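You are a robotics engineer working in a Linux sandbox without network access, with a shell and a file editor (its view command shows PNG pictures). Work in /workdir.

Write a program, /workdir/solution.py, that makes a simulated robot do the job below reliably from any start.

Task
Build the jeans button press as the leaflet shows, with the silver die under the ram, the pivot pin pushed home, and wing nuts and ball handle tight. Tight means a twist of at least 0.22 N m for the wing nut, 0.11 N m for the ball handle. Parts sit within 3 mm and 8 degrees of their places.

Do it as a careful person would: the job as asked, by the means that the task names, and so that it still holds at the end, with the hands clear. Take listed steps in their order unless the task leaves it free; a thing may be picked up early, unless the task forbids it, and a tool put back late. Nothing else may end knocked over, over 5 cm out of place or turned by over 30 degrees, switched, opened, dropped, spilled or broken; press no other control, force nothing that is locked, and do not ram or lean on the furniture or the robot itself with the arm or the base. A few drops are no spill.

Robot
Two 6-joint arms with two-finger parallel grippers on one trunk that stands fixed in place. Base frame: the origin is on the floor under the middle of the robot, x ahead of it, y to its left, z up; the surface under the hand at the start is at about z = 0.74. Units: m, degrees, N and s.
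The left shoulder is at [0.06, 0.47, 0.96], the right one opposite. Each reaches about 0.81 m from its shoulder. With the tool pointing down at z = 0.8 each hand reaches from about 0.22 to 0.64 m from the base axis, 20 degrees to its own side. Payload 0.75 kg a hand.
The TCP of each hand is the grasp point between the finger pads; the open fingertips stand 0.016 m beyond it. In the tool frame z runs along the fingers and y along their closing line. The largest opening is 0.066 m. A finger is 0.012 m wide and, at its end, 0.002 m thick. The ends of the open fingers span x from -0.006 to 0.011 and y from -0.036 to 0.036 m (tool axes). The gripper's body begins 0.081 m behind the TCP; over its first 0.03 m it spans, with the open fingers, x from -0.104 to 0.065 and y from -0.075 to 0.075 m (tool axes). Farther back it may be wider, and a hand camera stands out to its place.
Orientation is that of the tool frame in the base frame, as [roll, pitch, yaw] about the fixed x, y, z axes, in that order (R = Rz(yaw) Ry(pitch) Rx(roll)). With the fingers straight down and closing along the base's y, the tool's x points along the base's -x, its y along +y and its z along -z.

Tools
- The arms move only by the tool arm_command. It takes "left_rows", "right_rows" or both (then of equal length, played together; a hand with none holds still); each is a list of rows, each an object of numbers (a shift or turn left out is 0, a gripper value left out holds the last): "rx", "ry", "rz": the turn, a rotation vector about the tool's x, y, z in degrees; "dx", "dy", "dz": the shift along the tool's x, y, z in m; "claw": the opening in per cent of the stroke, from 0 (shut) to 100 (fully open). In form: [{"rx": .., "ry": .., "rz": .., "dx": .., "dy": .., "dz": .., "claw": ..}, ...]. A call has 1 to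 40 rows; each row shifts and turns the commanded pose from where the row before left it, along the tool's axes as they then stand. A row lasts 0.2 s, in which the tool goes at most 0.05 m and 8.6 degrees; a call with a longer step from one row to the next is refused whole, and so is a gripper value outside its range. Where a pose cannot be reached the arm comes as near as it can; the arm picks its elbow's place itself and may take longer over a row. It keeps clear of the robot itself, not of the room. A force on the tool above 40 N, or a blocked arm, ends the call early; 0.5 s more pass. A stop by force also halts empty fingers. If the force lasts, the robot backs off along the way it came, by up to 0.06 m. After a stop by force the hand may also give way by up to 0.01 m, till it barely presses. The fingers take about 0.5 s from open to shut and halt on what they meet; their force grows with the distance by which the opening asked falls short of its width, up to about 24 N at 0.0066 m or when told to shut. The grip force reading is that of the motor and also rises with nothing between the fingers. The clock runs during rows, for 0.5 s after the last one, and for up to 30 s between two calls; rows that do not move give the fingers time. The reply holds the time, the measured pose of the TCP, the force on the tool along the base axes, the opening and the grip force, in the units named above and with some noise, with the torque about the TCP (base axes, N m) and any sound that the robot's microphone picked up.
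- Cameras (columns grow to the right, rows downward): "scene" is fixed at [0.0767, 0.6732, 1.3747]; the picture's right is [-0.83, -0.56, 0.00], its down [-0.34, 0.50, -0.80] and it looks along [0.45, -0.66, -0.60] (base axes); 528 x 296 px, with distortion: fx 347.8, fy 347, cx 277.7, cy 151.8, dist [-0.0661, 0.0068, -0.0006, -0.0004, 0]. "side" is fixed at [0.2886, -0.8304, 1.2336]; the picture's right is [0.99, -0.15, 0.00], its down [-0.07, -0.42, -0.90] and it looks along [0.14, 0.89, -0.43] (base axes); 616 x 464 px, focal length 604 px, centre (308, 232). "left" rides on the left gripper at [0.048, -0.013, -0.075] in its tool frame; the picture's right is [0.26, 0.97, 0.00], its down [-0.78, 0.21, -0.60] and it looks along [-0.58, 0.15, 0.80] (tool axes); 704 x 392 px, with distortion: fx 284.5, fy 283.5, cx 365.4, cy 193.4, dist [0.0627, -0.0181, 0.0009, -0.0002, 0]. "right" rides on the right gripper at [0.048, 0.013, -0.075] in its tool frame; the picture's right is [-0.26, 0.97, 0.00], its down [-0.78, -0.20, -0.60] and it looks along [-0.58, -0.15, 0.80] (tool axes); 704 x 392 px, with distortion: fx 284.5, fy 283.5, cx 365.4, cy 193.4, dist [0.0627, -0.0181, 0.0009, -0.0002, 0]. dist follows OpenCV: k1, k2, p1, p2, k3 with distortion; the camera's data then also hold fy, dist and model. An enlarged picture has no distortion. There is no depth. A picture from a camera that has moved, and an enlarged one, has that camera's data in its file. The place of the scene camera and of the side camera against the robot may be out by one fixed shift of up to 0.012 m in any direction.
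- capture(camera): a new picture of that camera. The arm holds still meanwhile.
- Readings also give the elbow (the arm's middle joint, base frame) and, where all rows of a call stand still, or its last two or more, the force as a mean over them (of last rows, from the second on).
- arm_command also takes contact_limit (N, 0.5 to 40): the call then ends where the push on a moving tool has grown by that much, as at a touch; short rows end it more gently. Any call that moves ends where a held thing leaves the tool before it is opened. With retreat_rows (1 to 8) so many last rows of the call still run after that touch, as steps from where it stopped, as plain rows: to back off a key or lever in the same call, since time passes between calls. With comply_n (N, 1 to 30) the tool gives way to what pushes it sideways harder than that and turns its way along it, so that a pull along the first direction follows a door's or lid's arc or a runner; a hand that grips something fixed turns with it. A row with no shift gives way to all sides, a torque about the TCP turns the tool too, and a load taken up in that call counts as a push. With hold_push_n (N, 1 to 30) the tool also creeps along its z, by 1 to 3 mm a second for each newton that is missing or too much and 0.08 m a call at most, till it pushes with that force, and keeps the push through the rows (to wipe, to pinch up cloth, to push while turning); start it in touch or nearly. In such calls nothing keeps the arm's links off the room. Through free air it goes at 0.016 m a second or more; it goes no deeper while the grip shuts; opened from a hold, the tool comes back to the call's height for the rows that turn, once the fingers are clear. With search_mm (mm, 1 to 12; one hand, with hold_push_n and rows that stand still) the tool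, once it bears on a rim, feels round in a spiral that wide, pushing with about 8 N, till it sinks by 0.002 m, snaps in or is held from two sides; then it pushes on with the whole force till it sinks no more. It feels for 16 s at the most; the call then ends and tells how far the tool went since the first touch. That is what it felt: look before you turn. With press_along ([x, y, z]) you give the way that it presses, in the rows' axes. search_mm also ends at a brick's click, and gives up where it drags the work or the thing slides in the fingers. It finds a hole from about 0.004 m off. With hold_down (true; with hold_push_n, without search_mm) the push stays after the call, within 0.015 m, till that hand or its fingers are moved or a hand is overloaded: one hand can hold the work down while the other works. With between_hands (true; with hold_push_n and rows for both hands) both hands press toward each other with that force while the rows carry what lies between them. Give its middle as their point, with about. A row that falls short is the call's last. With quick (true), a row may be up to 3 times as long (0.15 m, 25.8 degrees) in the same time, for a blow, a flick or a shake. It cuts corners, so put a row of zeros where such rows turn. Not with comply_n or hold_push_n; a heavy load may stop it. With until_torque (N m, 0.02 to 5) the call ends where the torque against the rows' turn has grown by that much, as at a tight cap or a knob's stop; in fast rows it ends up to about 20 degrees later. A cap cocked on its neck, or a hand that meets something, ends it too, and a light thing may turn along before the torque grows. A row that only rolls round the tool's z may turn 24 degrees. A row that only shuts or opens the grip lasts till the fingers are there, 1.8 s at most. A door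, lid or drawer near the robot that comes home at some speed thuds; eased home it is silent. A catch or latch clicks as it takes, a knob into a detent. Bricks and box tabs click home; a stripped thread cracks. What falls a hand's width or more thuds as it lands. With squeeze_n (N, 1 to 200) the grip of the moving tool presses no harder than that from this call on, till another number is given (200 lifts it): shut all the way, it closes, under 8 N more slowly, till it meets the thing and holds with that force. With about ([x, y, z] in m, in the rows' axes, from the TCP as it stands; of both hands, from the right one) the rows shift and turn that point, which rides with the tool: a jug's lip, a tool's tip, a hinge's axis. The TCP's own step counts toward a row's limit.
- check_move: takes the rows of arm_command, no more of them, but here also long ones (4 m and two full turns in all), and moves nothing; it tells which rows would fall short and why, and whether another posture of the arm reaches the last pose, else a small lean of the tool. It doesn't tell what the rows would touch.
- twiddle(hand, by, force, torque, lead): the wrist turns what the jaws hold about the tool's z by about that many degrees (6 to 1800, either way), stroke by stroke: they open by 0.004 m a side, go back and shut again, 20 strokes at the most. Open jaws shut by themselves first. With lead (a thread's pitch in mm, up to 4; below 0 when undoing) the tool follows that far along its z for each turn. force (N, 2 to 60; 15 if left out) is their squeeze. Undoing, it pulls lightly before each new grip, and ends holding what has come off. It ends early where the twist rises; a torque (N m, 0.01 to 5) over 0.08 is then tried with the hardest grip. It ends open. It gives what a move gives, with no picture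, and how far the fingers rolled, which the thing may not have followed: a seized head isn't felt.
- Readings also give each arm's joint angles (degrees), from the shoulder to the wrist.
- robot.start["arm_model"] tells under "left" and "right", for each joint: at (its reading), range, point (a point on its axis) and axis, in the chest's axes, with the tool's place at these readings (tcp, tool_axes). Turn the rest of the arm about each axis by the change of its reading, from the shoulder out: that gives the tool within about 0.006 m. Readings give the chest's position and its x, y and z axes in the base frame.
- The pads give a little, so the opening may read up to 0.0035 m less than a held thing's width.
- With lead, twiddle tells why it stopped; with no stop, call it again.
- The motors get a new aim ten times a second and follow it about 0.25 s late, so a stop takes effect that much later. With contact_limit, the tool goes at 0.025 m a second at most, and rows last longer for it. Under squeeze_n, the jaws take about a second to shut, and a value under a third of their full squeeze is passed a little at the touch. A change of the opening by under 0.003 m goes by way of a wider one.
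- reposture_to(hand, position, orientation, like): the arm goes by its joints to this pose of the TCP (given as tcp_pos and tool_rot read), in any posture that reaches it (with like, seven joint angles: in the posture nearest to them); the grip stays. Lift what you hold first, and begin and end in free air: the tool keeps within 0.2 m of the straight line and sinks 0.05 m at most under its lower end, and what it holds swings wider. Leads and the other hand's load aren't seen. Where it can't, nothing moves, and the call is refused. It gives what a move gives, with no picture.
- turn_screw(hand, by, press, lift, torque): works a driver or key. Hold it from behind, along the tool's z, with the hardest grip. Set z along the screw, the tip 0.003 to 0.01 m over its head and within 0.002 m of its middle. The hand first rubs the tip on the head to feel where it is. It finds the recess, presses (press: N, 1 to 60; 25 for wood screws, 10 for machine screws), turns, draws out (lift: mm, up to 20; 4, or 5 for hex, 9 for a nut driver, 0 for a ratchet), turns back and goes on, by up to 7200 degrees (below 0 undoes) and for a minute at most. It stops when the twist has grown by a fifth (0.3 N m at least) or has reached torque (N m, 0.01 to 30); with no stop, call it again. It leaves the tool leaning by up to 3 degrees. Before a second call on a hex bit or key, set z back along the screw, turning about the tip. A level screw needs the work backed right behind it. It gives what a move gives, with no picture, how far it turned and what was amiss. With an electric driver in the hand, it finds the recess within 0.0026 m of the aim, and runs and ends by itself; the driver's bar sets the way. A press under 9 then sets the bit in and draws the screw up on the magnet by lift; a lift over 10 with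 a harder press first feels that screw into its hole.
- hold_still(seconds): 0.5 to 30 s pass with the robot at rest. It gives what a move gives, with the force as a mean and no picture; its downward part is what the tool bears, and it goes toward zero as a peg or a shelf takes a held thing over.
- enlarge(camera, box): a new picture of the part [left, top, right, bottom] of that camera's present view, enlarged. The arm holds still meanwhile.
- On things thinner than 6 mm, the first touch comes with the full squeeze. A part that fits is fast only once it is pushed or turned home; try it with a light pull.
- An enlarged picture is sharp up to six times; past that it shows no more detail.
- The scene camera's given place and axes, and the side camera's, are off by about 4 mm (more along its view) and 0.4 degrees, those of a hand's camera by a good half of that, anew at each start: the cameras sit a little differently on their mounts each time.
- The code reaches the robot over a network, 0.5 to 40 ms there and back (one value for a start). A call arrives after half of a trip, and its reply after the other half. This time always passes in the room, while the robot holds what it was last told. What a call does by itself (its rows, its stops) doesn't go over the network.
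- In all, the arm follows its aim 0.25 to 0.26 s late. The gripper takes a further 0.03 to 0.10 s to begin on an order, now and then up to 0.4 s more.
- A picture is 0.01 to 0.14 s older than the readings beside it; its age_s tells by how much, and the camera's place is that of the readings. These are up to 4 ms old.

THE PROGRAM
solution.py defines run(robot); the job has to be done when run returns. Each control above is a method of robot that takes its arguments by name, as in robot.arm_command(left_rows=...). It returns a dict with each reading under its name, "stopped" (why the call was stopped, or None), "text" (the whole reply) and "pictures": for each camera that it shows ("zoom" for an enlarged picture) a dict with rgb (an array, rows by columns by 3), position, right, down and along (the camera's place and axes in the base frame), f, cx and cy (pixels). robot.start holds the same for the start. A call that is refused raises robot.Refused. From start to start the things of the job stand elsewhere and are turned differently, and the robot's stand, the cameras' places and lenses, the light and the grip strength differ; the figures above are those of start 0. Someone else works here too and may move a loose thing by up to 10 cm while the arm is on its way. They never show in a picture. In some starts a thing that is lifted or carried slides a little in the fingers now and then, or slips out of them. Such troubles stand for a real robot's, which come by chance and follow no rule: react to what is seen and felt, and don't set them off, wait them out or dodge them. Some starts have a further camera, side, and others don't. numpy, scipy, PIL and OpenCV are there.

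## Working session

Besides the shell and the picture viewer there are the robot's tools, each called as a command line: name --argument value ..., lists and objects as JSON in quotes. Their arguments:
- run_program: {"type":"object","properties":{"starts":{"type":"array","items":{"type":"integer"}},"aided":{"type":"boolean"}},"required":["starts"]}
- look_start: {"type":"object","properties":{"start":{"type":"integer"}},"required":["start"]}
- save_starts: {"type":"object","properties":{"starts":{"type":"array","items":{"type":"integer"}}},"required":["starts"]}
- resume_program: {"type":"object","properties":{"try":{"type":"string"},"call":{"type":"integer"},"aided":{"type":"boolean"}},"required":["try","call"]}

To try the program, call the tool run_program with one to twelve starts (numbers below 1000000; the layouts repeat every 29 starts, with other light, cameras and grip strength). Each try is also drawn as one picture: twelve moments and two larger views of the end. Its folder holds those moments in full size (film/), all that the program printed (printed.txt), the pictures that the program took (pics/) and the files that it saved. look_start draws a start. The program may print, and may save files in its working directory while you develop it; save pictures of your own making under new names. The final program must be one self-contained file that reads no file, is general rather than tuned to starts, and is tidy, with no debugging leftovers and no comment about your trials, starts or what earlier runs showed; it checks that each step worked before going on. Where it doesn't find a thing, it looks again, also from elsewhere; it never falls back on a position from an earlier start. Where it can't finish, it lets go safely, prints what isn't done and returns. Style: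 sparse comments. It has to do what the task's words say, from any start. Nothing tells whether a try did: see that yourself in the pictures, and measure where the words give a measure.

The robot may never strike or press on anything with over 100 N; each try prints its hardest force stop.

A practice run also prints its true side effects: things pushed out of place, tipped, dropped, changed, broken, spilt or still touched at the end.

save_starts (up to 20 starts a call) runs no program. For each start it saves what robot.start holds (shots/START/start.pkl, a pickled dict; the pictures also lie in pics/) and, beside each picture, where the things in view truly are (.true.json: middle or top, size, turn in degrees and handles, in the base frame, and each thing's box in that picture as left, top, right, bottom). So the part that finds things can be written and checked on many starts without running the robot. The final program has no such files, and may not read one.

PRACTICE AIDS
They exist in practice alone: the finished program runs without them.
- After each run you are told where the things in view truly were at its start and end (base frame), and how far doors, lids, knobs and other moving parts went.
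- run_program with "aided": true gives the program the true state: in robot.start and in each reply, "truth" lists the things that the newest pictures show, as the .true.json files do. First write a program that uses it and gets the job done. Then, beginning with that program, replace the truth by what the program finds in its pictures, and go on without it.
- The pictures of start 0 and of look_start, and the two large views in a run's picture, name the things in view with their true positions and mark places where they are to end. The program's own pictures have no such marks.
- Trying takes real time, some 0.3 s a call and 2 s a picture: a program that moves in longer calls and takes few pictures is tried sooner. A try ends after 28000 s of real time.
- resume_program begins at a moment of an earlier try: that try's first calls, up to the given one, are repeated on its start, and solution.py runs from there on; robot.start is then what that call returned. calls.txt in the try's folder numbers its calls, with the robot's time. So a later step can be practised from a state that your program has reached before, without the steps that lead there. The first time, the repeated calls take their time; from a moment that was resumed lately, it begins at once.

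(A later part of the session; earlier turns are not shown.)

```bash
cd /workdir && ls -la . src exp runs | head -120 && cat mk.sh
```

```text
.:
total 212
drwxr-xr-x 10 agent agent  4096 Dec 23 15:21 .
drwxr-xr-x 22 root  root   4096 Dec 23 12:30 ..
-rw-r--r--  1 agent agent   906 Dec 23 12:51 an1.py
-rw-r--r--  1 agent agent  2499 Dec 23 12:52 an2.py
-rw-r--r--  1 agent agent  1971 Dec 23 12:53 an3.py
-rw-r--r--  1 agent agent  1864 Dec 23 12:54 an4.py
-rw-r--r--  1 agent agent  1377 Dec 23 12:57 an5.py
-rw-r--r--  1 agent agent  1815 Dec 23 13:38 an6.py
-rw-r--r--  1 agent agent  1400 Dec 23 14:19 c1.py
-rw-r--r--  1 agent agent  1088 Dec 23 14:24 c2.py
-rw-r--r--  1 agent agent  1216 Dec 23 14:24 c3.py
-rw-r--r--  1 agent agent  1026 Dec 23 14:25 c4.py
drwxr-xr-x  2 agent agent  4096 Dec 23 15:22 exp
drwxr-xr-x  2 agent agent  4096 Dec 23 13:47 exp_old
-rw-r--r--  1 agent agent   454 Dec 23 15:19 j1.py
-rw-r--r--  1 agent agent   864 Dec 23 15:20 j2.py
-rw-r--r--  1 agent agent  1346 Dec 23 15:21 j3.py
-rw-r--r--  1 agent agent   711 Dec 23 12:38 lay.py
-rw-r--r--  1 agent agent   751 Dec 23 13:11 m2.py
-rw-r--r--  1 agent agent  1025 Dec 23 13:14 m3.py
-rw-r--r--  1 agent agent   622 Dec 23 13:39 m4.py
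-rw-r--r--  1 agent agent  1972 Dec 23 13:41 m5.py
-rw-r--r--  1 agent agent  3964 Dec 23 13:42 m6.py
-rw-r--r--  1 agent agent  1235 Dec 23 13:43 m7.py
-rw-r--r--  1 agent agent  3572 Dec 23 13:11 meas.py
-rwxr-xr-x  1 agent agent   263 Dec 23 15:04 mk.sh
-rw-r--r--  1 agent agent   525 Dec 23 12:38 mont.py
-rw-r--r--  1 agent agent  3027 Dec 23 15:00 p1.py
drwxr-xr-x  2 agent agent  4096 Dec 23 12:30 pics
-rw-r--r--  1 agent agent  1274 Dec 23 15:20 plot.py
drwxr-xr-x 31 agent agent  4096 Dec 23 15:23 runs
drwxr-xr-x 22 agent agent  4096 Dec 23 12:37 shots
-rw-r--r--  1 agent agent 57883 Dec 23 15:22 solution.py
drwxr-xr-x  2 agent agent  4096 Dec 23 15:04 src
drwxr-xr-x  3 agent agent  4096 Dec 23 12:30 start0
drwxr-xr-x  2 agent agent  4096 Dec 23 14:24 tmp
-rw-r--r--  1 agent agent  2149 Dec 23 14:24 tools.py

exp:
total 52
drwxr-xr-x  2 agent agent 4096 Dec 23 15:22 .
drwxr-xr-x 10 agent agent 4096 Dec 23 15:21 ..
-rw-r--r--  1 agent agent 3341 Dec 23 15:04 aided.py
-rw-r--r--  1 agent agent 2265 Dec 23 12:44 basic.py
-rw-r--r--  1 agent agent 1228 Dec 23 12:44 e1.py
-rw-r--r--  1 agent agent  479 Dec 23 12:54 e2.py
-rw-r--r--  1 agent agent 2463 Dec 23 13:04 e3.py
-rw-r--r--  1 agent agent 1249 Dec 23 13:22 e4.py
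-rw-r--r--  1 agent agent 1955 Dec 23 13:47 e5.py
-rw-r--r--  1 agent agent  996 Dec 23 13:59 e6.py
-rw-r--r--  1 agent agent  460 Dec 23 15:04 e7.py
-rw-r--r--  1 agent agent 1444 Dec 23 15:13 e8.py
-rw-r--r--  1 agent agent 1385 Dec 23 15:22 e9.py

runs:
total 124
drwxr-xr-x 31 agent agent 4096 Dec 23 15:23 .
drwxr-xr-x 10 agent agent 4096 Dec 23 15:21 ..
drwxr-xr-x  4 agent agent 4096 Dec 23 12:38 002_start0
drwxr-xr-x  4 agent agent 4096 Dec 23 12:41 003_start0
drwxr-xr-x  4 agent agent 4096 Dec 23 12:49 004_start0
drwxr-xr-x  4 agent agent 4096 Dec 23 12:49 004_start29
drwxr-xr-x  4 agent agent 4096 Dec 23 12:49 004_start58
drwxr-xr-x  4 agent agent 4096 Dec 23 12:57 005_start1
drwxr-xr-x  4 agent agent 4096 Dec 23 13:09 006_start0
drwxr-xr-x  4 agent agent 4096 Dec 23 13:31 007_start0
drwxr-xr-x  4 agent agent 4096 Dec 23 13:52 008_start0
drwxr-xr-x  4 agent agent 4096 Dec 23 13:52 008_start13
drwxr-xr-x  4 agent agent 4096 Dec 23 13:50 008_start15
drwxr-xr-x  4 agent agent 4096 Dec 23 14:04 009_start12
drwxr-xr-x  4 agent agent 4096 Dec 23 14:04 009_start13
drwxr-xr-x  4 agent agent 4096 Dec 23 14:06 009_start15
drwxr-xr-x  4 agent agent 4096 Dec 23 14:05 009_start17
drwxr-xr-x  4 agent agent 4096 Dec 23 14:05 009_start19
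drwxr-xr-x  4 agent agent 4096 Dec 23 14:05 009_start2
drwxr-xr-x  4 agent agent 4096 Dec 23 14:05 009_start3
drwxr-xr-x  4 agent agent 4096 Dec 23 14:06 009_start5
drwxr-xr-x  4 agent agent 4096 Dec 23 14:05 009_start6
drwxr-xr-x  4 agent agent 4096 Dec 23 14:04 009_start7
drwxr-xr-x  4 agent agent 4096 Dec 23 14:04 009_start8
drwxr-xr-x  4 agent agent 4096 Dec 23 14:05 009_start9
drwxr-xr-x  4 agent agent 4096 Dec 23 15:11 010_start0
drwxr-xr-x  4 agent agent 4096 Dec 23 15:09 010_start13
drwxr-xr-x  4 agent agent 4096 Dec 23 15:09 010_start2
drwxr-xr-x  4 agent agent 4096 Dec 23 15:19 011_start0
drwxr-xr-x  4 agent agent 4096 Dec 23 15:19 011_start2
drwxr-xr-x  4 agent agent 4096 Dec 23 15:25 012_start0

src:
total 72
drwxr-xr-x  2 agent agent  4096 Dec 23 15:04 .
drwxr-xr-x 10 agent agent  4096 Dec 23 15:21 ..
-rw-r--r--  1 agent agent 11752 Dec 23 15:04 arm.py
-rw-r--r--  1 agent agent  7362 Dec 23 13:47 cam.py
-rw-r--r--  1 agent agent  4080 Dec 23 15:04 devlog.py
-rw-r--r--  1 agent agent  4509 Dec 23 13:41 fit.py
-rw-r--r--  1 agent agent  7151 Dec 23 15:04 job.py
-rw-r--r--  1 agent agent  3618 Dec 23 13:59 kin.py
-rw-r--r--  1 agent agent 10180 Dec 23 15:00 scene.py
-rw-r--r--  1 agent agent  7846 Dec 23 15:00 shapes.py
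#!/bin/sh
# mk.sh files... : dev build
cd /workdir; cat src/kin.py src/cam.py src/shapes.py src/fit.py src/arm.py src/scene.py $(ls src/find.py 2>/dev/null) src/job.py src/devlog.py "$@" > solution.py && python -c "compile(open('solution.py').read(),'s','exec')"
```

```bash
cd /workdir && wc -l src/*.py exp/*.py && cat src/kin.py src/cam.py
```

```text
  245 src/arm.py
  159 src/cam.py
   89 src/devlog.py
   82 src/fit.py
  148 src/job.py
  122 src/kin.py
  222 src/scene.py
  145 src/shapes.py
   67 exp/aided.py
   44 exp/basic.py
   23 exp/e1.py
    9 exp/e2.py
   38 exp/e3.py
   23 exp/e4.py
   34 exp/e5.py
   25 exp/e6.py
   12 exp/e7.py
   27 exp/e8.py
   26 exp/e9.py
 1540 total
import functools
import itertools
import math

import numpy as np
import cv2
from scipy.spatial import ConvexHull
from scipy.spatial.transform import Rotation

UP = np.array([0.0, 0.0, 1.0])
DEG = math.pi / 180
BOARD_Z, TABLE_Z, GRID = 0.746, 0.740, 0.02
STROKE = 0.066


def unit(v):
    v = np.asarray(v, float)
    return v / max(np.linalg.norm(v), 1e-12)


def rot(v):
    return cv2.Rodrigues(np.asarray(v, float))[0]


def rotvec(R):
    return Rotation.from_matrix(R).as_rotvec()


def rot_y(a):
    c, s = math.cos(a), math.sin(a)
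    return np.array([[c, 0, s], [0, 1, 0], [-s, 0, c]])


def rot_z(a):
    c, s = math.cos(a), math.sin(a)
    return np.array([[c, -s, 0], [s, c, 0], [0, 0, 1]])


def pose(R=None, p=(0, 0, 0)):
    T = np.eye(4)
    if R is not None:
        T[:3, :3] = R
    T[:3, 3] = p
    return T


def inv(T):
    return pose(T[:3, :3].T, -T[:3, :3].T @ T[:3, 3])


def apply(T, P):
    return np.asarray(P, float) @ T[:3, :3].T + T[:3, 3]


def shifted(T, d):
    return pose(T[:3, :3], T[:3, 3] + np.asarray(d, float))


def wrap(a):
    return (a + math.pi) % (2 * math.pi) - math.pi


def tool_axes(yaw, tilt, roll=0.0):
    """Fingers down, leaning by tilt so that they point toward yaw."""
    return rot_z(yaw) @ rot_y(math.pi - tilt) @ rot_z(roll)


def angle_between(A, B):
    return math.acos(max(-1.0, min(1.0, (np.sum(A[:3, :3] * B[:3, :3]) - 1) / 2)))


def between(A, B, share):
    return pose(A[:3, :3] @ rot(rotvec(A[:3, :3].T @ B[:3, :3]) * share), A[:3, 3] + (B[:3, 3] - A[:3, 3]) * share)


def turned(T, centre, turn):
    R = rot(turn)
    return pose(R, centre - R @ centre) @ T


class Chain:
    UPPER, FORE, HAND, CRANK = 0.3059, 0.300, 0.1997, 11.31 * DEG
    LOW = np.radians([-150, -85, 11.31, -160, -95, -168])
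    HIGH = np.radians([150, 66, 165, 160, 120, 168])

    def __init__(self, shoulder):
        self.shoulder = np.asarray(shoulder, float)

    def frames(self, q):
        A = rot_z(q[0])
        elbow = self.shoulder + A @ rot_y(q[1] + self.CRANK)[:, 2] * self.UPPER
        F = A @ rot_y(q[1] + q[2])
        wrist = elbow + F[:, 2] * self.FORE
        G = F @ rot_z(q[3])
        R = G @ rot_y(q[4]) @ rot_z(q[5])
        axes = np.array([UP, A[:, 1], A[:, 1], F[:, 2], G[:, 1], R[:, 2]])
        points = np.array([self.shoulder, self.shoulder, elbow, wrist, wrist, wrist])
        return pose(R, wrist + R[:, 2] * self.HAND), axes, points

    def fk(self, q):
        return self.frames(q)[0]

    def stretch(self, T):
        return float(np.linalg.norm(T[:3, 3] - T[:3, 2] * self.HAND - self.shoulder))

    def ik(self, T, near=None, reach=0.598):
        """Elbow-up joint angles; of the wrist's two ways the one nearer to near."""
        w = T[:3, 3] - T[:3, 2] * self.HAND - self.shoulder
        d = math.sqrt(w @ w)
        if not 0.15 < d < reach:
            return None
        a, b = self.UPPER, self.FORE
        lean = math.atan2(math.hypot(w[0], w[1]), w[2])
        q1 = lean - math.acos((a * a + d * d - b * b) / (2 * a * d)) - self.CRANK
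        q2 = math.pi - math.acos((a * a + b * b - d * d) / (2 * a * b)) + self.CRANK
        q0 = math.atan2(w[1], w[0])
        M = (rot_z(q0) @ rot_y(q1 + q2)).T @ T[:3, :3]
        q3, q4, q5 = math.atan2(M[1, 2], M[0, 2]), math.acos(max(-1.0, min(1.0, M[2, 2]))), math.atan2(M[2, 1], -M[2, 0])
        if abs(wrap(q3 - near[3]) if near is not None else q3 * 0.75) > math.pi / 2:
            q3, q4, q5 = wrap(q3 + math.pi), -q4, wrap(q5 + math.pi)
        q = np.array([q0, q1, q2, q3, q4, q5])
        return q if np.all(q >= self.LOW) and np.all(q <= self.HIGH) else None


class View:
    """A picture with its lens; T takes camera coordinates to the world."""

    def __init__(self, pic):
        self.rgb = np.asarray(pic['rgb'])
        self.h, self.w = self.rgb.shape[:2]
        self.f = np.array([pic['f'], pic.get('fy', pic['f'])], float)
        self.c = np.array([pic['cx'], pic['cy']], float) - 0.5
        self.dist = np.array(pic.get('dist', [0] * 5), float)
        u, _, vt = np.linalg.svd(np.column_stack([pic['right'], pic['down'], pic['along']]))
        self.told = pose(u @ vt, pic['position'])
        self.T = self.told.copy()
        self.blockers = []
        self._blurred = {}

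    def blurred(self, sigma):
        sigma = round(2 ** (round(2 * math.log2(sigma)) / 2), 2)
        if sigma not in self._blurred:
            self._blurred[sigma] = cv2.GaussianBlur(self.rgb.astype(np.float32), (0, 0), sigma)
        return self._blurred[sigma]

    def _warp(self, n):
        k1, k2, p1, p2, k3 = self.dist
        x, y = n[..., 0], n[..., 1]
        r = np.minimum(x * x + y * y, 2.6)
        g = 1 + r * (k1 + r * (k2 + r * k3))
        return np.stack([x * g + 2 * p1 * x * y + p2 * (r + 2 * x * x),
                         y * g + p1 * (r + 2 * y * y) + 2 * p2 * x * y], -1)

    def pixels(self, C):
        n = C[..., :2] / np.maximum(C[..., 2:], 1e-4)
        return (self._warp(n) if self.dist.any() else n) * self.f + self.c

    def project(self, P):
        return self.pixels((np.asarray(P, float) - self.T[:3, 3]) @ self.T[:3, :3])

    def normalised(self, px):
        d = (np.asarray(px, float) - self.c) / self.f
        n = d
        for _ in range(8 if self.dist.any() else 0):
            n = n + d - self._warp(n)
        return np.concatenate([n, np.ones_like(n[..., :1])], -1)

    def on_level(self, px, z):
        d = self.normalised(px) @ self.T[:3, :3].T
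        return self.T[:3, 3] + d * ((z - self.T[2, 3]) / np.minimum(d[..., 2:], -1e-6))

    def inside(self, px, margin=0):
        return ((px[..., 0] >= margin) & (px[..., 0] <= self.w - 1 - margin)
                & (px[..., 1] >= margin) & (px[..., 1] <= self.h - 1 - margin))


def sample(img, px):
    px = np.asarray(px, np.float32)
    flat = px.reshape(-1, 2)
    pad = -len(flat) % 256
    flat = np.concatenate([flat, np.zeros((pad, 2), np.float32)]).reshape(-1, 256, 2)
    if not len(flat):
        return np.zeros(px.shape[:-1] + img.shape[2:], img.dtype)
    out = cv2.remap(img, flat, None, cv2.INTER_LINEAR, borderMode=cv2.BORDER_REPLICATE)
    out = out.reshape((-1,) + img.shape[2:])
    return out[:len(out) - pad].reshape(px.shape[:-1] + img.shape[2:])


def grid_marks(view, sigma=1.0):
    """Points on thin pale lines over an even grey ground, and the lines' directions."""
    col = cv2.GaussianBlur(view.rgb.astype(np.float32), (0, 0), sigma)
    g = np.log(col.mean(2) + 8)
    xx, yy = cv2.Sobel(g, -1, 2, 0, ksize=3) / 4, cv2.Sobel(g, -1, 0, 2, ksize=3) / 4
    xy = cv2.Sobel(g, -1, 1, 1, ksize=3) / 4
    strength = np.hypot((xx - yy) / 2, xy) - (xx + yy) / 2
    a, b = cv2.GaussianBlur((yy - xx) / 2, (0, 0), 2), cv2.GaussianBlur(-xy, (0, 0), 2)
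    v, u = np.nonzero((strength > 0.008) & (np.hypot(a, b) > 0.0018))
    angle = np.arctan2(b[v, u], a[v, u]) / 2
    n = np.column_stack([np.cos(angle), np.sin(angle)])
    p = np.column_stack([u, v]).astype(float)
    lo, mid, hi = sample(strength, p - n), strength[v, u], sample(strength, p + n)
    keep = (mid > lo) & (mid >= hi) & view.inside(p, 5)
    p, n = p[keep], n[keep]
    p = p + n * (0.5 * (lo - hi) / np.minimum(lo - 2 * mid + hi, -1e-9))[keep, None]
    one, two, top = sample(col, p - 3.5 * sigma * n), sample(col, p + 3.5 * sigma * n), sample(col, p)
    level = one.mean(1) + 5
    keep = ((np.abs(one - two).max(1) < 0.1 * level) & (np.ptp(one, axis=1) < 0.42 * level)
            & (one[:, 0] < 1.17 * one[:, 2]) & (level > 35) & (level < 215) & (top.mean(1) < 1.6 * level))
    return p[keep], np.column_stack([-n[keep, 1], n[keep, 0]])


def level_by_grid(view, p, t, R):
    """Turns R till the marks' directions run along the world's x and y."""
    n = np.cross(view.normalised(p), view.normalised(p + t))
    n /= np.linalg.norm(n, axis=1, keepdims=True)
    for width in (0.2, 0.14, 0.1, 0.07, 0.05, 0.04, 0.03, 0.03):
        m = n @ R.T
        axis = (np.abs(m[:, 1]) < np.abs(m[:, 0])).astype(int)
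        r = m[np.arange(len(m)), axis]
        J = np.cross(m, np.eye(3)[axis])
        w = 1 / (1 + (r / width) ** 2) ** 2
        R = rot(-np.linalg.solve((J.T * w) @ J + 0.5 * np.eye(3), J.T @ (w * r))) @ R
    return R, 1 - axis, np.abs(r) < 0.09


def grid_residuals(T, rays, across, focal):
    """Distance in pixels of each mark from the nearest grid line, and its change with the pose."""
    d = rays @ T[:3, :3].T
    hit = T[:3, 3] + d * ((BOARD_Z - T[2, 3]) / np.minimum(d[:, 2:], -1e-3))
    i = np.arange(len(d))
    line = np.round(hit[i, across] / GRID) * GRID
    foot = hit.copy()
    foot[i, across] = line
    arm = foot - T[:3, 3]
    n = np.cross(arm, np.eye(3)[1 - across])
    n /= np.linalg.norm(n, axis=1, keepdims=True)
    dist = np.linalg.norm(arm, axis=1)
    e = d / np.linalg.norm(d, axis=1, keepdims=True)
    r = focal * np.sum(n * e, 1)
    J = focal * np.hstack([n / dist[:, None], np.cross(e, n)])
    spacing = focal * GRID * np.abs(n[i, across]) / dist
    return r, J, spacing


def nudge(T, x):
    return pose(rot(x[3:]) @ T[:3, :3], T[:3, 3] + x[:3])


def fit_grid(view, T, spread=0.1):
    """The camera's pose over the board's grid, up to whole squares, and its information matrix."""
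    p, t = grid_marks(view)
    ray = view.normalised(p) @ T[:3, :3].T
    keep = ray[:, 2] < -0.35 * np.linalg.norm(ray, axis=1)
    p, t = p[keep], t[keep]
    if len(p) < 200:
        return None
    R, across, good = level_by_grid(view, p, t, T[:3, :3])
    rays, across = view.normalised(p[good]), across[good]
    if min(np.sum(across == 0), np.sum(across == 1)) < 60:
        return None
    d = rays @ R.T
    slope = d[:, :2] / -d[:, 2:]
    centre = np.median(slope, 0)
    weight = np.exp(-np.sum((slope - centre) ** 2, 1) / (2 * (0.07 / (T[2, 3] - BOARD_Z)) ** 2))
    heights = (T[2, 3] - BOARD_Z) * np.exp(np.linspace(-spread, spread, 41))
    sums = [np.exp(2j * np.pi / GRID * np.outer(heights, slope[across == k, k])) @ weight[across == k] for k in (0, 1)]
    best = np.argmax(np.abs(sums[0]) + np.abs(sums[1]))
    place = np.array([-np.angle(sums[k][best]) * GRID / (2 * np.pi) for k in (0, 1)])
    T = pose(R, [*place, BOARD_Z + heights[best]])
    apart = np.linalg.norm(slope - centre, axis=1) * heights[best]
    for radius, width in ((0.06, 0.2), (0.08, 0.15), (0.12, 0.12), (0.18, 0.1), (0.3, 0.06), (0.5, 0.04), (0.5, 0.03)):
        r, J, spacing = grid_residuals(T, rays, across, view.f[0])
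        scale = np.maximum(width * spacing, 0.4) if radius < 0.3 else np.clip(width * spacing, 0.4, 1.0)
        w = (spacing > 6) / (1 + (r / scale) ** 2) ** 2 / (1 + (apart / radius) ** 6)
        H = (J.T * w) @ J
        T = nudge(T, -np.linalg.solve(H + np.diag([1e3] * 3 + [3e3] * 3), J.T @ (w * r)))
    r, J, spacing = grid_residuals(T, rays, across, view.f[0])
    near = (np.abs(r) < 0.8) & (spacing > 6)
    if min(np.sum(near & (across == k)) for k in (0, 1)) < 60 or near.sum() < 0.55 * np.sum(spacing > 6):
        return None
    return T, H
```

```bash
cd /workdir && cat src/shapes.py src/fit.py
```

```text
class Solid:
    """A convex body, given by its corners in mm."""

    def __init__(self, corners):
        P = self.corners = np.asarray(corners, float) / 1000
        hull = ConvexHull(P)
        eq = hull.equations
        self.planes = eq[np.unique(np.round(eq * [1, 1, 1, 100], 3), axis=0, return_index=True)[1]]
        face, k = np.nonzero(hull.neighbors > np.arange(len(eq))[:, None])
        edges = np.stack([P[hull.simplices[face, (k + 1) % 3]], P[hull.simplices[face, (k + 2) % 3]],
                          eq[face, :3], eq[hull.neighbors[face, k], :3]], 1)
        self.edges = edges[np.sum(edges[:, 2] * edges[:, 3], 1) < 0.99999]
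        self.triangles = P[hull.simplices]


def box(x0, x1, y0, y1, z0, z1):
    return Solid([(x, y, z) for x in (x0, x1) for y in (y0, y1) for z in (z0, z1)])


def slab(outline, y0, y1):
    return Solid([(x, y, z) for x, z in outline for y in (y0, y1)])


def lathe(profile, x=0, y=0, sides=24):
    turn = np.arange(sides) * 2 * np.pi / sides
    return Solid([(x + r * math.cos(a), y + r * math.sin(a), z) for r, z in profile for a in turn])


def ring(centre, diameter, normal=UP):
    """The rim of a hole or a mark on a flat face, as edges."""
    normal = unit(normal)
    u = unit(np.cross(normal, [0.9, 0.1, 0.3]))
    turn = np.linspace(0, 2 * np.pi, 25)[:, None]
    P = (centre + diameter / 2 * (np.cos(turn) * u + np.sin(turn) * np.cross(normal, u))) / 1000
    return np.stack([P[:-1], P[1:], np.tile(normal, (24, 1)), np.tile(normal, (24, 1))], 1)


class Shape:
    """Convex bodies joined to one thing."""

    def __init__(self, solids, rings=()):
        self.solids = solids
        self.planes = np.vstack([s.planes for s in solids])
        self.firsts = np.cumsum([0] + [len(s.planes) for s in solids[:-1]])
        self.edges = np.vstack([s.edges for s in solids] + list(rings))
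        bend = np.sum(self.edges[:, 2] * self.edges[:, 3], 1)
        self.sharp = (bend < 0.8) | (bend > 0.999999)
        self.corners = np.vstack([s.corners for s in solids])
        self.middle = (self.corners.min(0) + self.corners.max(0)) / 2
        self.radius = np.linalg.norm(self.corners - self.middle, axis=1).max()
        self._skin = None

    def gap(self, P):
        """How far points lie outside, at least."""
        return np.maximum.reduceat(P @ self.planes[:, :3].T + self.planes[:, 3], self.firsts, axis=1).min(1)

    def hides(self, P, eye, grow=-0.0002):
        start = P @ self.planes[:, :3].T + self.planes[:, 3] - grow
        fall = start - (self.planes[:, :3] @ eye + self.planes[:, 3] - grow)
        t = start / np.where(np.abs(fall) < 1e-12, 1e-12, fall)
        enter = np.maximum.reduceat(np.where(fall > -1e-12, t, 0), self.firsts, axis=1)
        leave = np.minimum.reduceat(np.where(fall > -1e-12, 1, t), self.firsts, axis=1)
        return (np.maximum(enter, 0) < np.minimum(leave, 1)).any(1)

    def outline(self, eye, count):
        """Points on the edges seen from eye, and the edges' directions."""
        E = self.edges
        front = np.einsum('ijk,ik->ij', E[:, 2:], eye - E[:, 0]) > 0
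        E = E[(front[:, 0] != front[:, 1]) | (front[:, 0] & self.sharp)]
        along = E[:, 1] - E[:, 0]
        length = np.linalg.norm(np.cross(along, unit(eye - self.middle)), axis=1) + 1e-9
        ends = np.cumsum(length)
        at = (np.arange(count) + 0.5) * ends[-1] / count
        k = np.searchsorted(ends, at)
        P = E[k, 1] - along[k] * ((ends[k] - at) / length[k])[:, None]
        seen = ~self.hides(P, eye)
        return P[seen], (along[k] / np.linalg.norm(along[k], axis=1, keepdims=True))[seen]

    @property
    def skin(self):
        if self._skin is None:
            step = 0.003 if self.radius < 0.06 else 0.005
            points = [self.corners]
            for tri in np.vstack([s.triangles for s in self.solids]):
                n = int(np.linalg.norm(tri - np.roll(tri, 1, 0), axis=1).max() / step) + 1
                i, j = np.triu_indices(n + 1)
                points.append(np.column_stack([i, j - i, n - j]) / n @ tri)
            points = np.vstack(points)
            self._skin = points[np.unique(np.round(points / step), axis=0, return_index=True)[1]]
        return self._skin


def die(radius, recess):
    return Shape([lathe([(3, 0), (3.8, 0.8), (3.8, 9.4)], sides=12), lathe([(radius, 9.4), (radius, 25.4)])],
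                 [ring((0, 0, 25.4), recess)] if recess else [])


WING = [(6, 0.5), (7, 0.5), (16.8, 7.7), (16.8, 17.1), (10.9, 17.1), (6, 9)]
GLOBE = [(15.7 * math.cos(a), 20.6 + 15.7 * math.sin(a)) for a in np.linspace(-0.96, 1.17, 9)]
SHAPES = {
    'base': Shape([box(-124.8, 124.8, -54.8, 54.8, 0, 20), lathe([(3, 20), (3, 26), (2, 27)], 62, 13, 12)]
                  + [lathe([(3, 20), (3, 38), (2, 39)], x, 13, 12) for x in (-80, 90)],
                  [ring((x, -35, 20), d) for x, d in ((-45, 8.6), (15, 8.6), (-27, 7.9), (33, 7.9))]),
    'frame': Shape([box(-99.9, 99.9, -24, 24, 0, 9.9), box(14.3, 41.7, -13, 13, 9.9, 146),
                    box(14.3, 41.7, 6.6, 13.4, 146, 170), box(14.3, 41.7, -13.4, -6.6, 146, 170),
                    slab([(0.5, 9.9), (14.3, 9.9), (14.3, 38.5)], -6, 6),
                    slab([(-17, 86), (14.3, 69), (14.3, 111), (-17, 106.7)], -9.5, 9.5), lathe([(16, 76.3), (16, 115)], -30.2)],
                   [ring((x, 0, 9.9), d) for x, d in ((-85, 7), (85, 7), (57, 7), (-30, 8.4))] + [ring((-30.2, 0, 115), 22.8)]
                   + [ring((28, 13.4 * s, 158.2), 6.5, (0, s, 0)) for s in (-1, 1)]),
    'washer': Shape([lathe([(9, 0), (9, 2)])], [ring((0, 0, 2), 7.4), ring((0, 0, 0), 7.4, -UP)]),
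    'wing nut': Shape([lathe([(7, 0), (7, 8.9)]), slab(WING, -1.3, 1.3), slab([(-x, z) for x, z in WING], -1.3, 1.3)],
                      [ring((0, 0, 8.9), 6.8), ring((0, 0, 0), 6.8, -UP)]),
    'silver die': die(11, 0),
    'brass die': die(9, 8),
    'black die': die(9, 12),
    'spring': Shape([lathe([(9.2, 0.3), (9.2, 25.3)])], [ring((0, 0, 24.5), 14), ring((0, 0, 1), 14, -UP)]),
    'ram': Shape([lathe([(5, 0), (6, 1), (6, 74)], sides=16), lathe([(11, 74), (11, 85), (10, 86)])]),
    'lever': Shape([slab([(-82, 0), (-82, 7.7), (-62, 7.7), (-62, 0)], -5.8, 5.8),
                    slab([(-62, 0), (-62, 7.7), (18, 19.8), (82, 19.8), (82, 0)], -5.8, 5.8),
                    lathe([(3, 7.7), (3, 15), (2, 16)], -72, 0, 12)], [ring((68.2, 5.8 * s, 10), 6.5, (0, s, 0)) for s in (-1, 1)]),
    'pin': Shape([lathe([(1.7, 0), (2.9, 2), (2.9, 31)], sides=12), lathe([(9.2, 31), (9.2, 49), (8.2, 50)], sides=6)]),
    'ball': Shape([lathe([(9, 0), (9, 8)]), lathe(GLOBE)], [ring((0, 0, 0), 7, -UP)]),
    'board': Shape([box(-210, 210, -340, 340, -6, 0)]),
    'holders': Shape([box(-164, -156, 30, 110, 0, 8), box(-105, 55, 250, 290, 0, 14), box(93, 127, 183, 217, 0, 30)],
                     [ring((x, 270, 14), 8.6) for x in (-80, -25, 30)] + [ring((110, 200, 30), 13)]),
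}


@functools.lru_cache(None)
def fingers(opening):
    """Both fingers in the tool's frame, so many mm apart."""
    blade = [(x, y, 16.5) for x in (-2, 8.5) for y in (0, 2)] + [(x, y, -45) for x in (-17, 23) for y in (3, 24)]
    root = [(x, y, z) for x, z in ((23, -45), (32, -52), (32, -58), (24, -82), (-20, -82), (-22, -58), (-17, -45)) for y in (3, 25)]
    return Shape([Solid([(x, side * (opening / 2 + y), z) for x, y, z in part]) for part in (blade, root) for side in (1, -1)])


@functools.lru_cache(None)
def palm(lens_side):
    """The gripper's body, wrist and cameras."""
    return Shape([
        box(-24, 26, -75, 75, -112, -81), box(-38, 30, -30, 30, -150, -112), box(-38, 38, -32, 32, -240, -150),
        slab([(26, -86), (44, -76), (55, -72), (66, -84), (55, -99), (26, -96)], 13 * lens_side - 13, 13 * lens_side + 13),
        slab([(-38, -118), (-58, -116), (-94, -99), (-110, -126), (-72, -148), (-38, -142)], -32, 32)])


def edge_points(view, shape, T, blockers, count):
    """The shape's visible edges: points in the world, their pixels, and unit normals in the picture."""
    eye = view.T[:3, 3]
    P, along = shape.outline(apply(inv(T), eye), count)
    P, along = apply(T, P), along @ T[:3, :3].T
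    px = view.project(P)
    keep = view.inside(px, 3) & ((P - eye) @ view.T[:3, 2] > 0.02)
    for other, place, grow in list(blockers) + view.blockers:
        if keep.any():
            back = inv(place)
            keep[keep] = ~other.hides(apply(back, P[keep]), apply(back, eye), grow)
    P, px = P[keep], px[keep]
    d = view.project(P + along[keep] * 1e-4) - px
    return P, px, d[:, ::-1] * [1, -1] / (np.linalg.norm(d, axis=1, keepdims=True) + 1e-9)


def edges_near(view, px, normal, reach, most=4):
    """Offsets along each normal at which the picture has an edge, and how clear these edges are."""
    coarse = max(1.0, reach / 14)
    step = 0.7 * coarse
    offsets = np.arange(-int(reach / step) - 2, int(reach / step) + 3) * step
    line = px[:, None] + offsets[:, None] * normal[:, None]
    side = (normal[:, ::-1] * [1, -1])[:, None] * 1.6 * coarse
    img = view.blurred(0.7 * coarse)
    one, two, three = (sample(img, line + k * side) for k in (-1, 0, 1))
    mean = (one + two + three) / 3
    level = np.sqrt(mean[:, 1:-1].mean(2) / 120 + 0.15)
    across = np.linalg.norm(mean[:, 2:] - mean[:, :-2], axis=2) / level
    slant = np.linalg.norm(one - three, axis=2)[:, 1:-1] * (step / 1.6 / coarse) / level
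    lo, mid, hi = across[:, :-2], across[:, 1:-1], across[:, 2:]
    clear = mid ** 2 / (mid ** 2 + 12 ** 2 + 12 * slant[:, 1:-1] ** 2) * ((mid > lo) & (mid >= hi))
    where = offsets[2:-2] + step * np.clip(0.5 * (lo - hi) / np.minimum(lo - 2 * mid + hi, -1e-6), -0.5, 0.5)
    clear = clear * view.inside(line[:, 2:-2], 1) * (0.5 + 0.5 * mid / (mid.max(1, keepdims=True) + 1e-6))
    best = np.argsort(-clear, axis=1)[:, :most]
    return np.take_along_axis(where, best, 1), np.take_along_axis(clear, best, 1)


def leeway(shift, turn, axes=np.eye(3)):
    """Information matrix of a pose known to so many mm and degrees along the given axes."""
    B = np.kron(np.eye(2), axes)
    return B @ np.diag(1 / np.r_[np.broadcast_to(shift, 3) * 1e-3, np.radians(np.broadcast_to(turn, 3))] ** 2) @ B.T


def fit_shape(views, shape, T, prior, reach=0.004, blockers=(), count=260, pivot=None, expected=None):
    """Moves T till the shape's edges lie on those in the pictures.

    Returns the pose, the share of the edges that were found, and how many were in view.
    """
    pivot = shape.middle if pivot is None else np.asarray(pivot, float)
    expected = T if expected is None else expected
    share, total = 0.0, 0
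    for span in (reach, reach * 0.6, max(reach * 0.25, 0.0006), 0.0005):
        centre = apply(T, pivot)
        rows = []
        for view in views:
            P, px, normal = edge_points(view, shape, T, blockers, count)
            if len(P) < 4:
                continue
            slope = np.column_stack([np.sum((view.project(P + e * 1e-5) - px) * normal, 1) for e in np.eye(3)]) * 1e5
            width = max(span * view.f[0] / np.linalg.norm(centre - view.T[:3, 3]), 2.0)
            rows.append((np.hstack([slope, np.cross(P - centre, slope)]), *edges_near(view, px, normal, width * 1.3),
                         np.full(len(P), width), np.full(len(P), max(0.7, 0.00015 * np.linalg.norm(slope, axis=1).mean()))))
        if not rows:
            return T, 0.0, 0
        J, where, clear, width, floor = (np.concatenate(column) for column in zip(*rows))
        off = np.r_[centre - apply(expected, pivot), rotvec(T[:3, :3] @ expected[:3, :3].T)]
        x = np.zeros(6)
        for part in (0.6, 0.5, 0.4, 0.3, 0.25, 0.2):
            sigma = np.maximum(width * part, floor)
            miss = where - (J @ x)[:, None]
            like = clear * np.exp(-0.5 * (miss / sigma[:, None]) ** 2)
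            like /= like.sum(1, keepdims=True) + 0.15
            w = like.sum(1) / (2.5 * floor * np.sqrt(sigma / floor)) ** 2
            pull = np.sum(like * miss, 1) / (like.sum(1) + 1e-9)
            x += np.linalg.solve((J.T * w) @ J + prior, J.T @ (w * pull) - prior @ (off + x))
        R = rot(x[3:])
        T = pose(R, centre + x[:3] - R @ centre) @ T
        miss = (where - (J @ x)[:, None]) / (1.6 * floor[:, None])
        share, total = float(np.mean(np.max(np.minimum(clear * 1.6, 1) * np.exp(-0.5 * miss ** 2), 1))), len(J)
    return T, share, total
```

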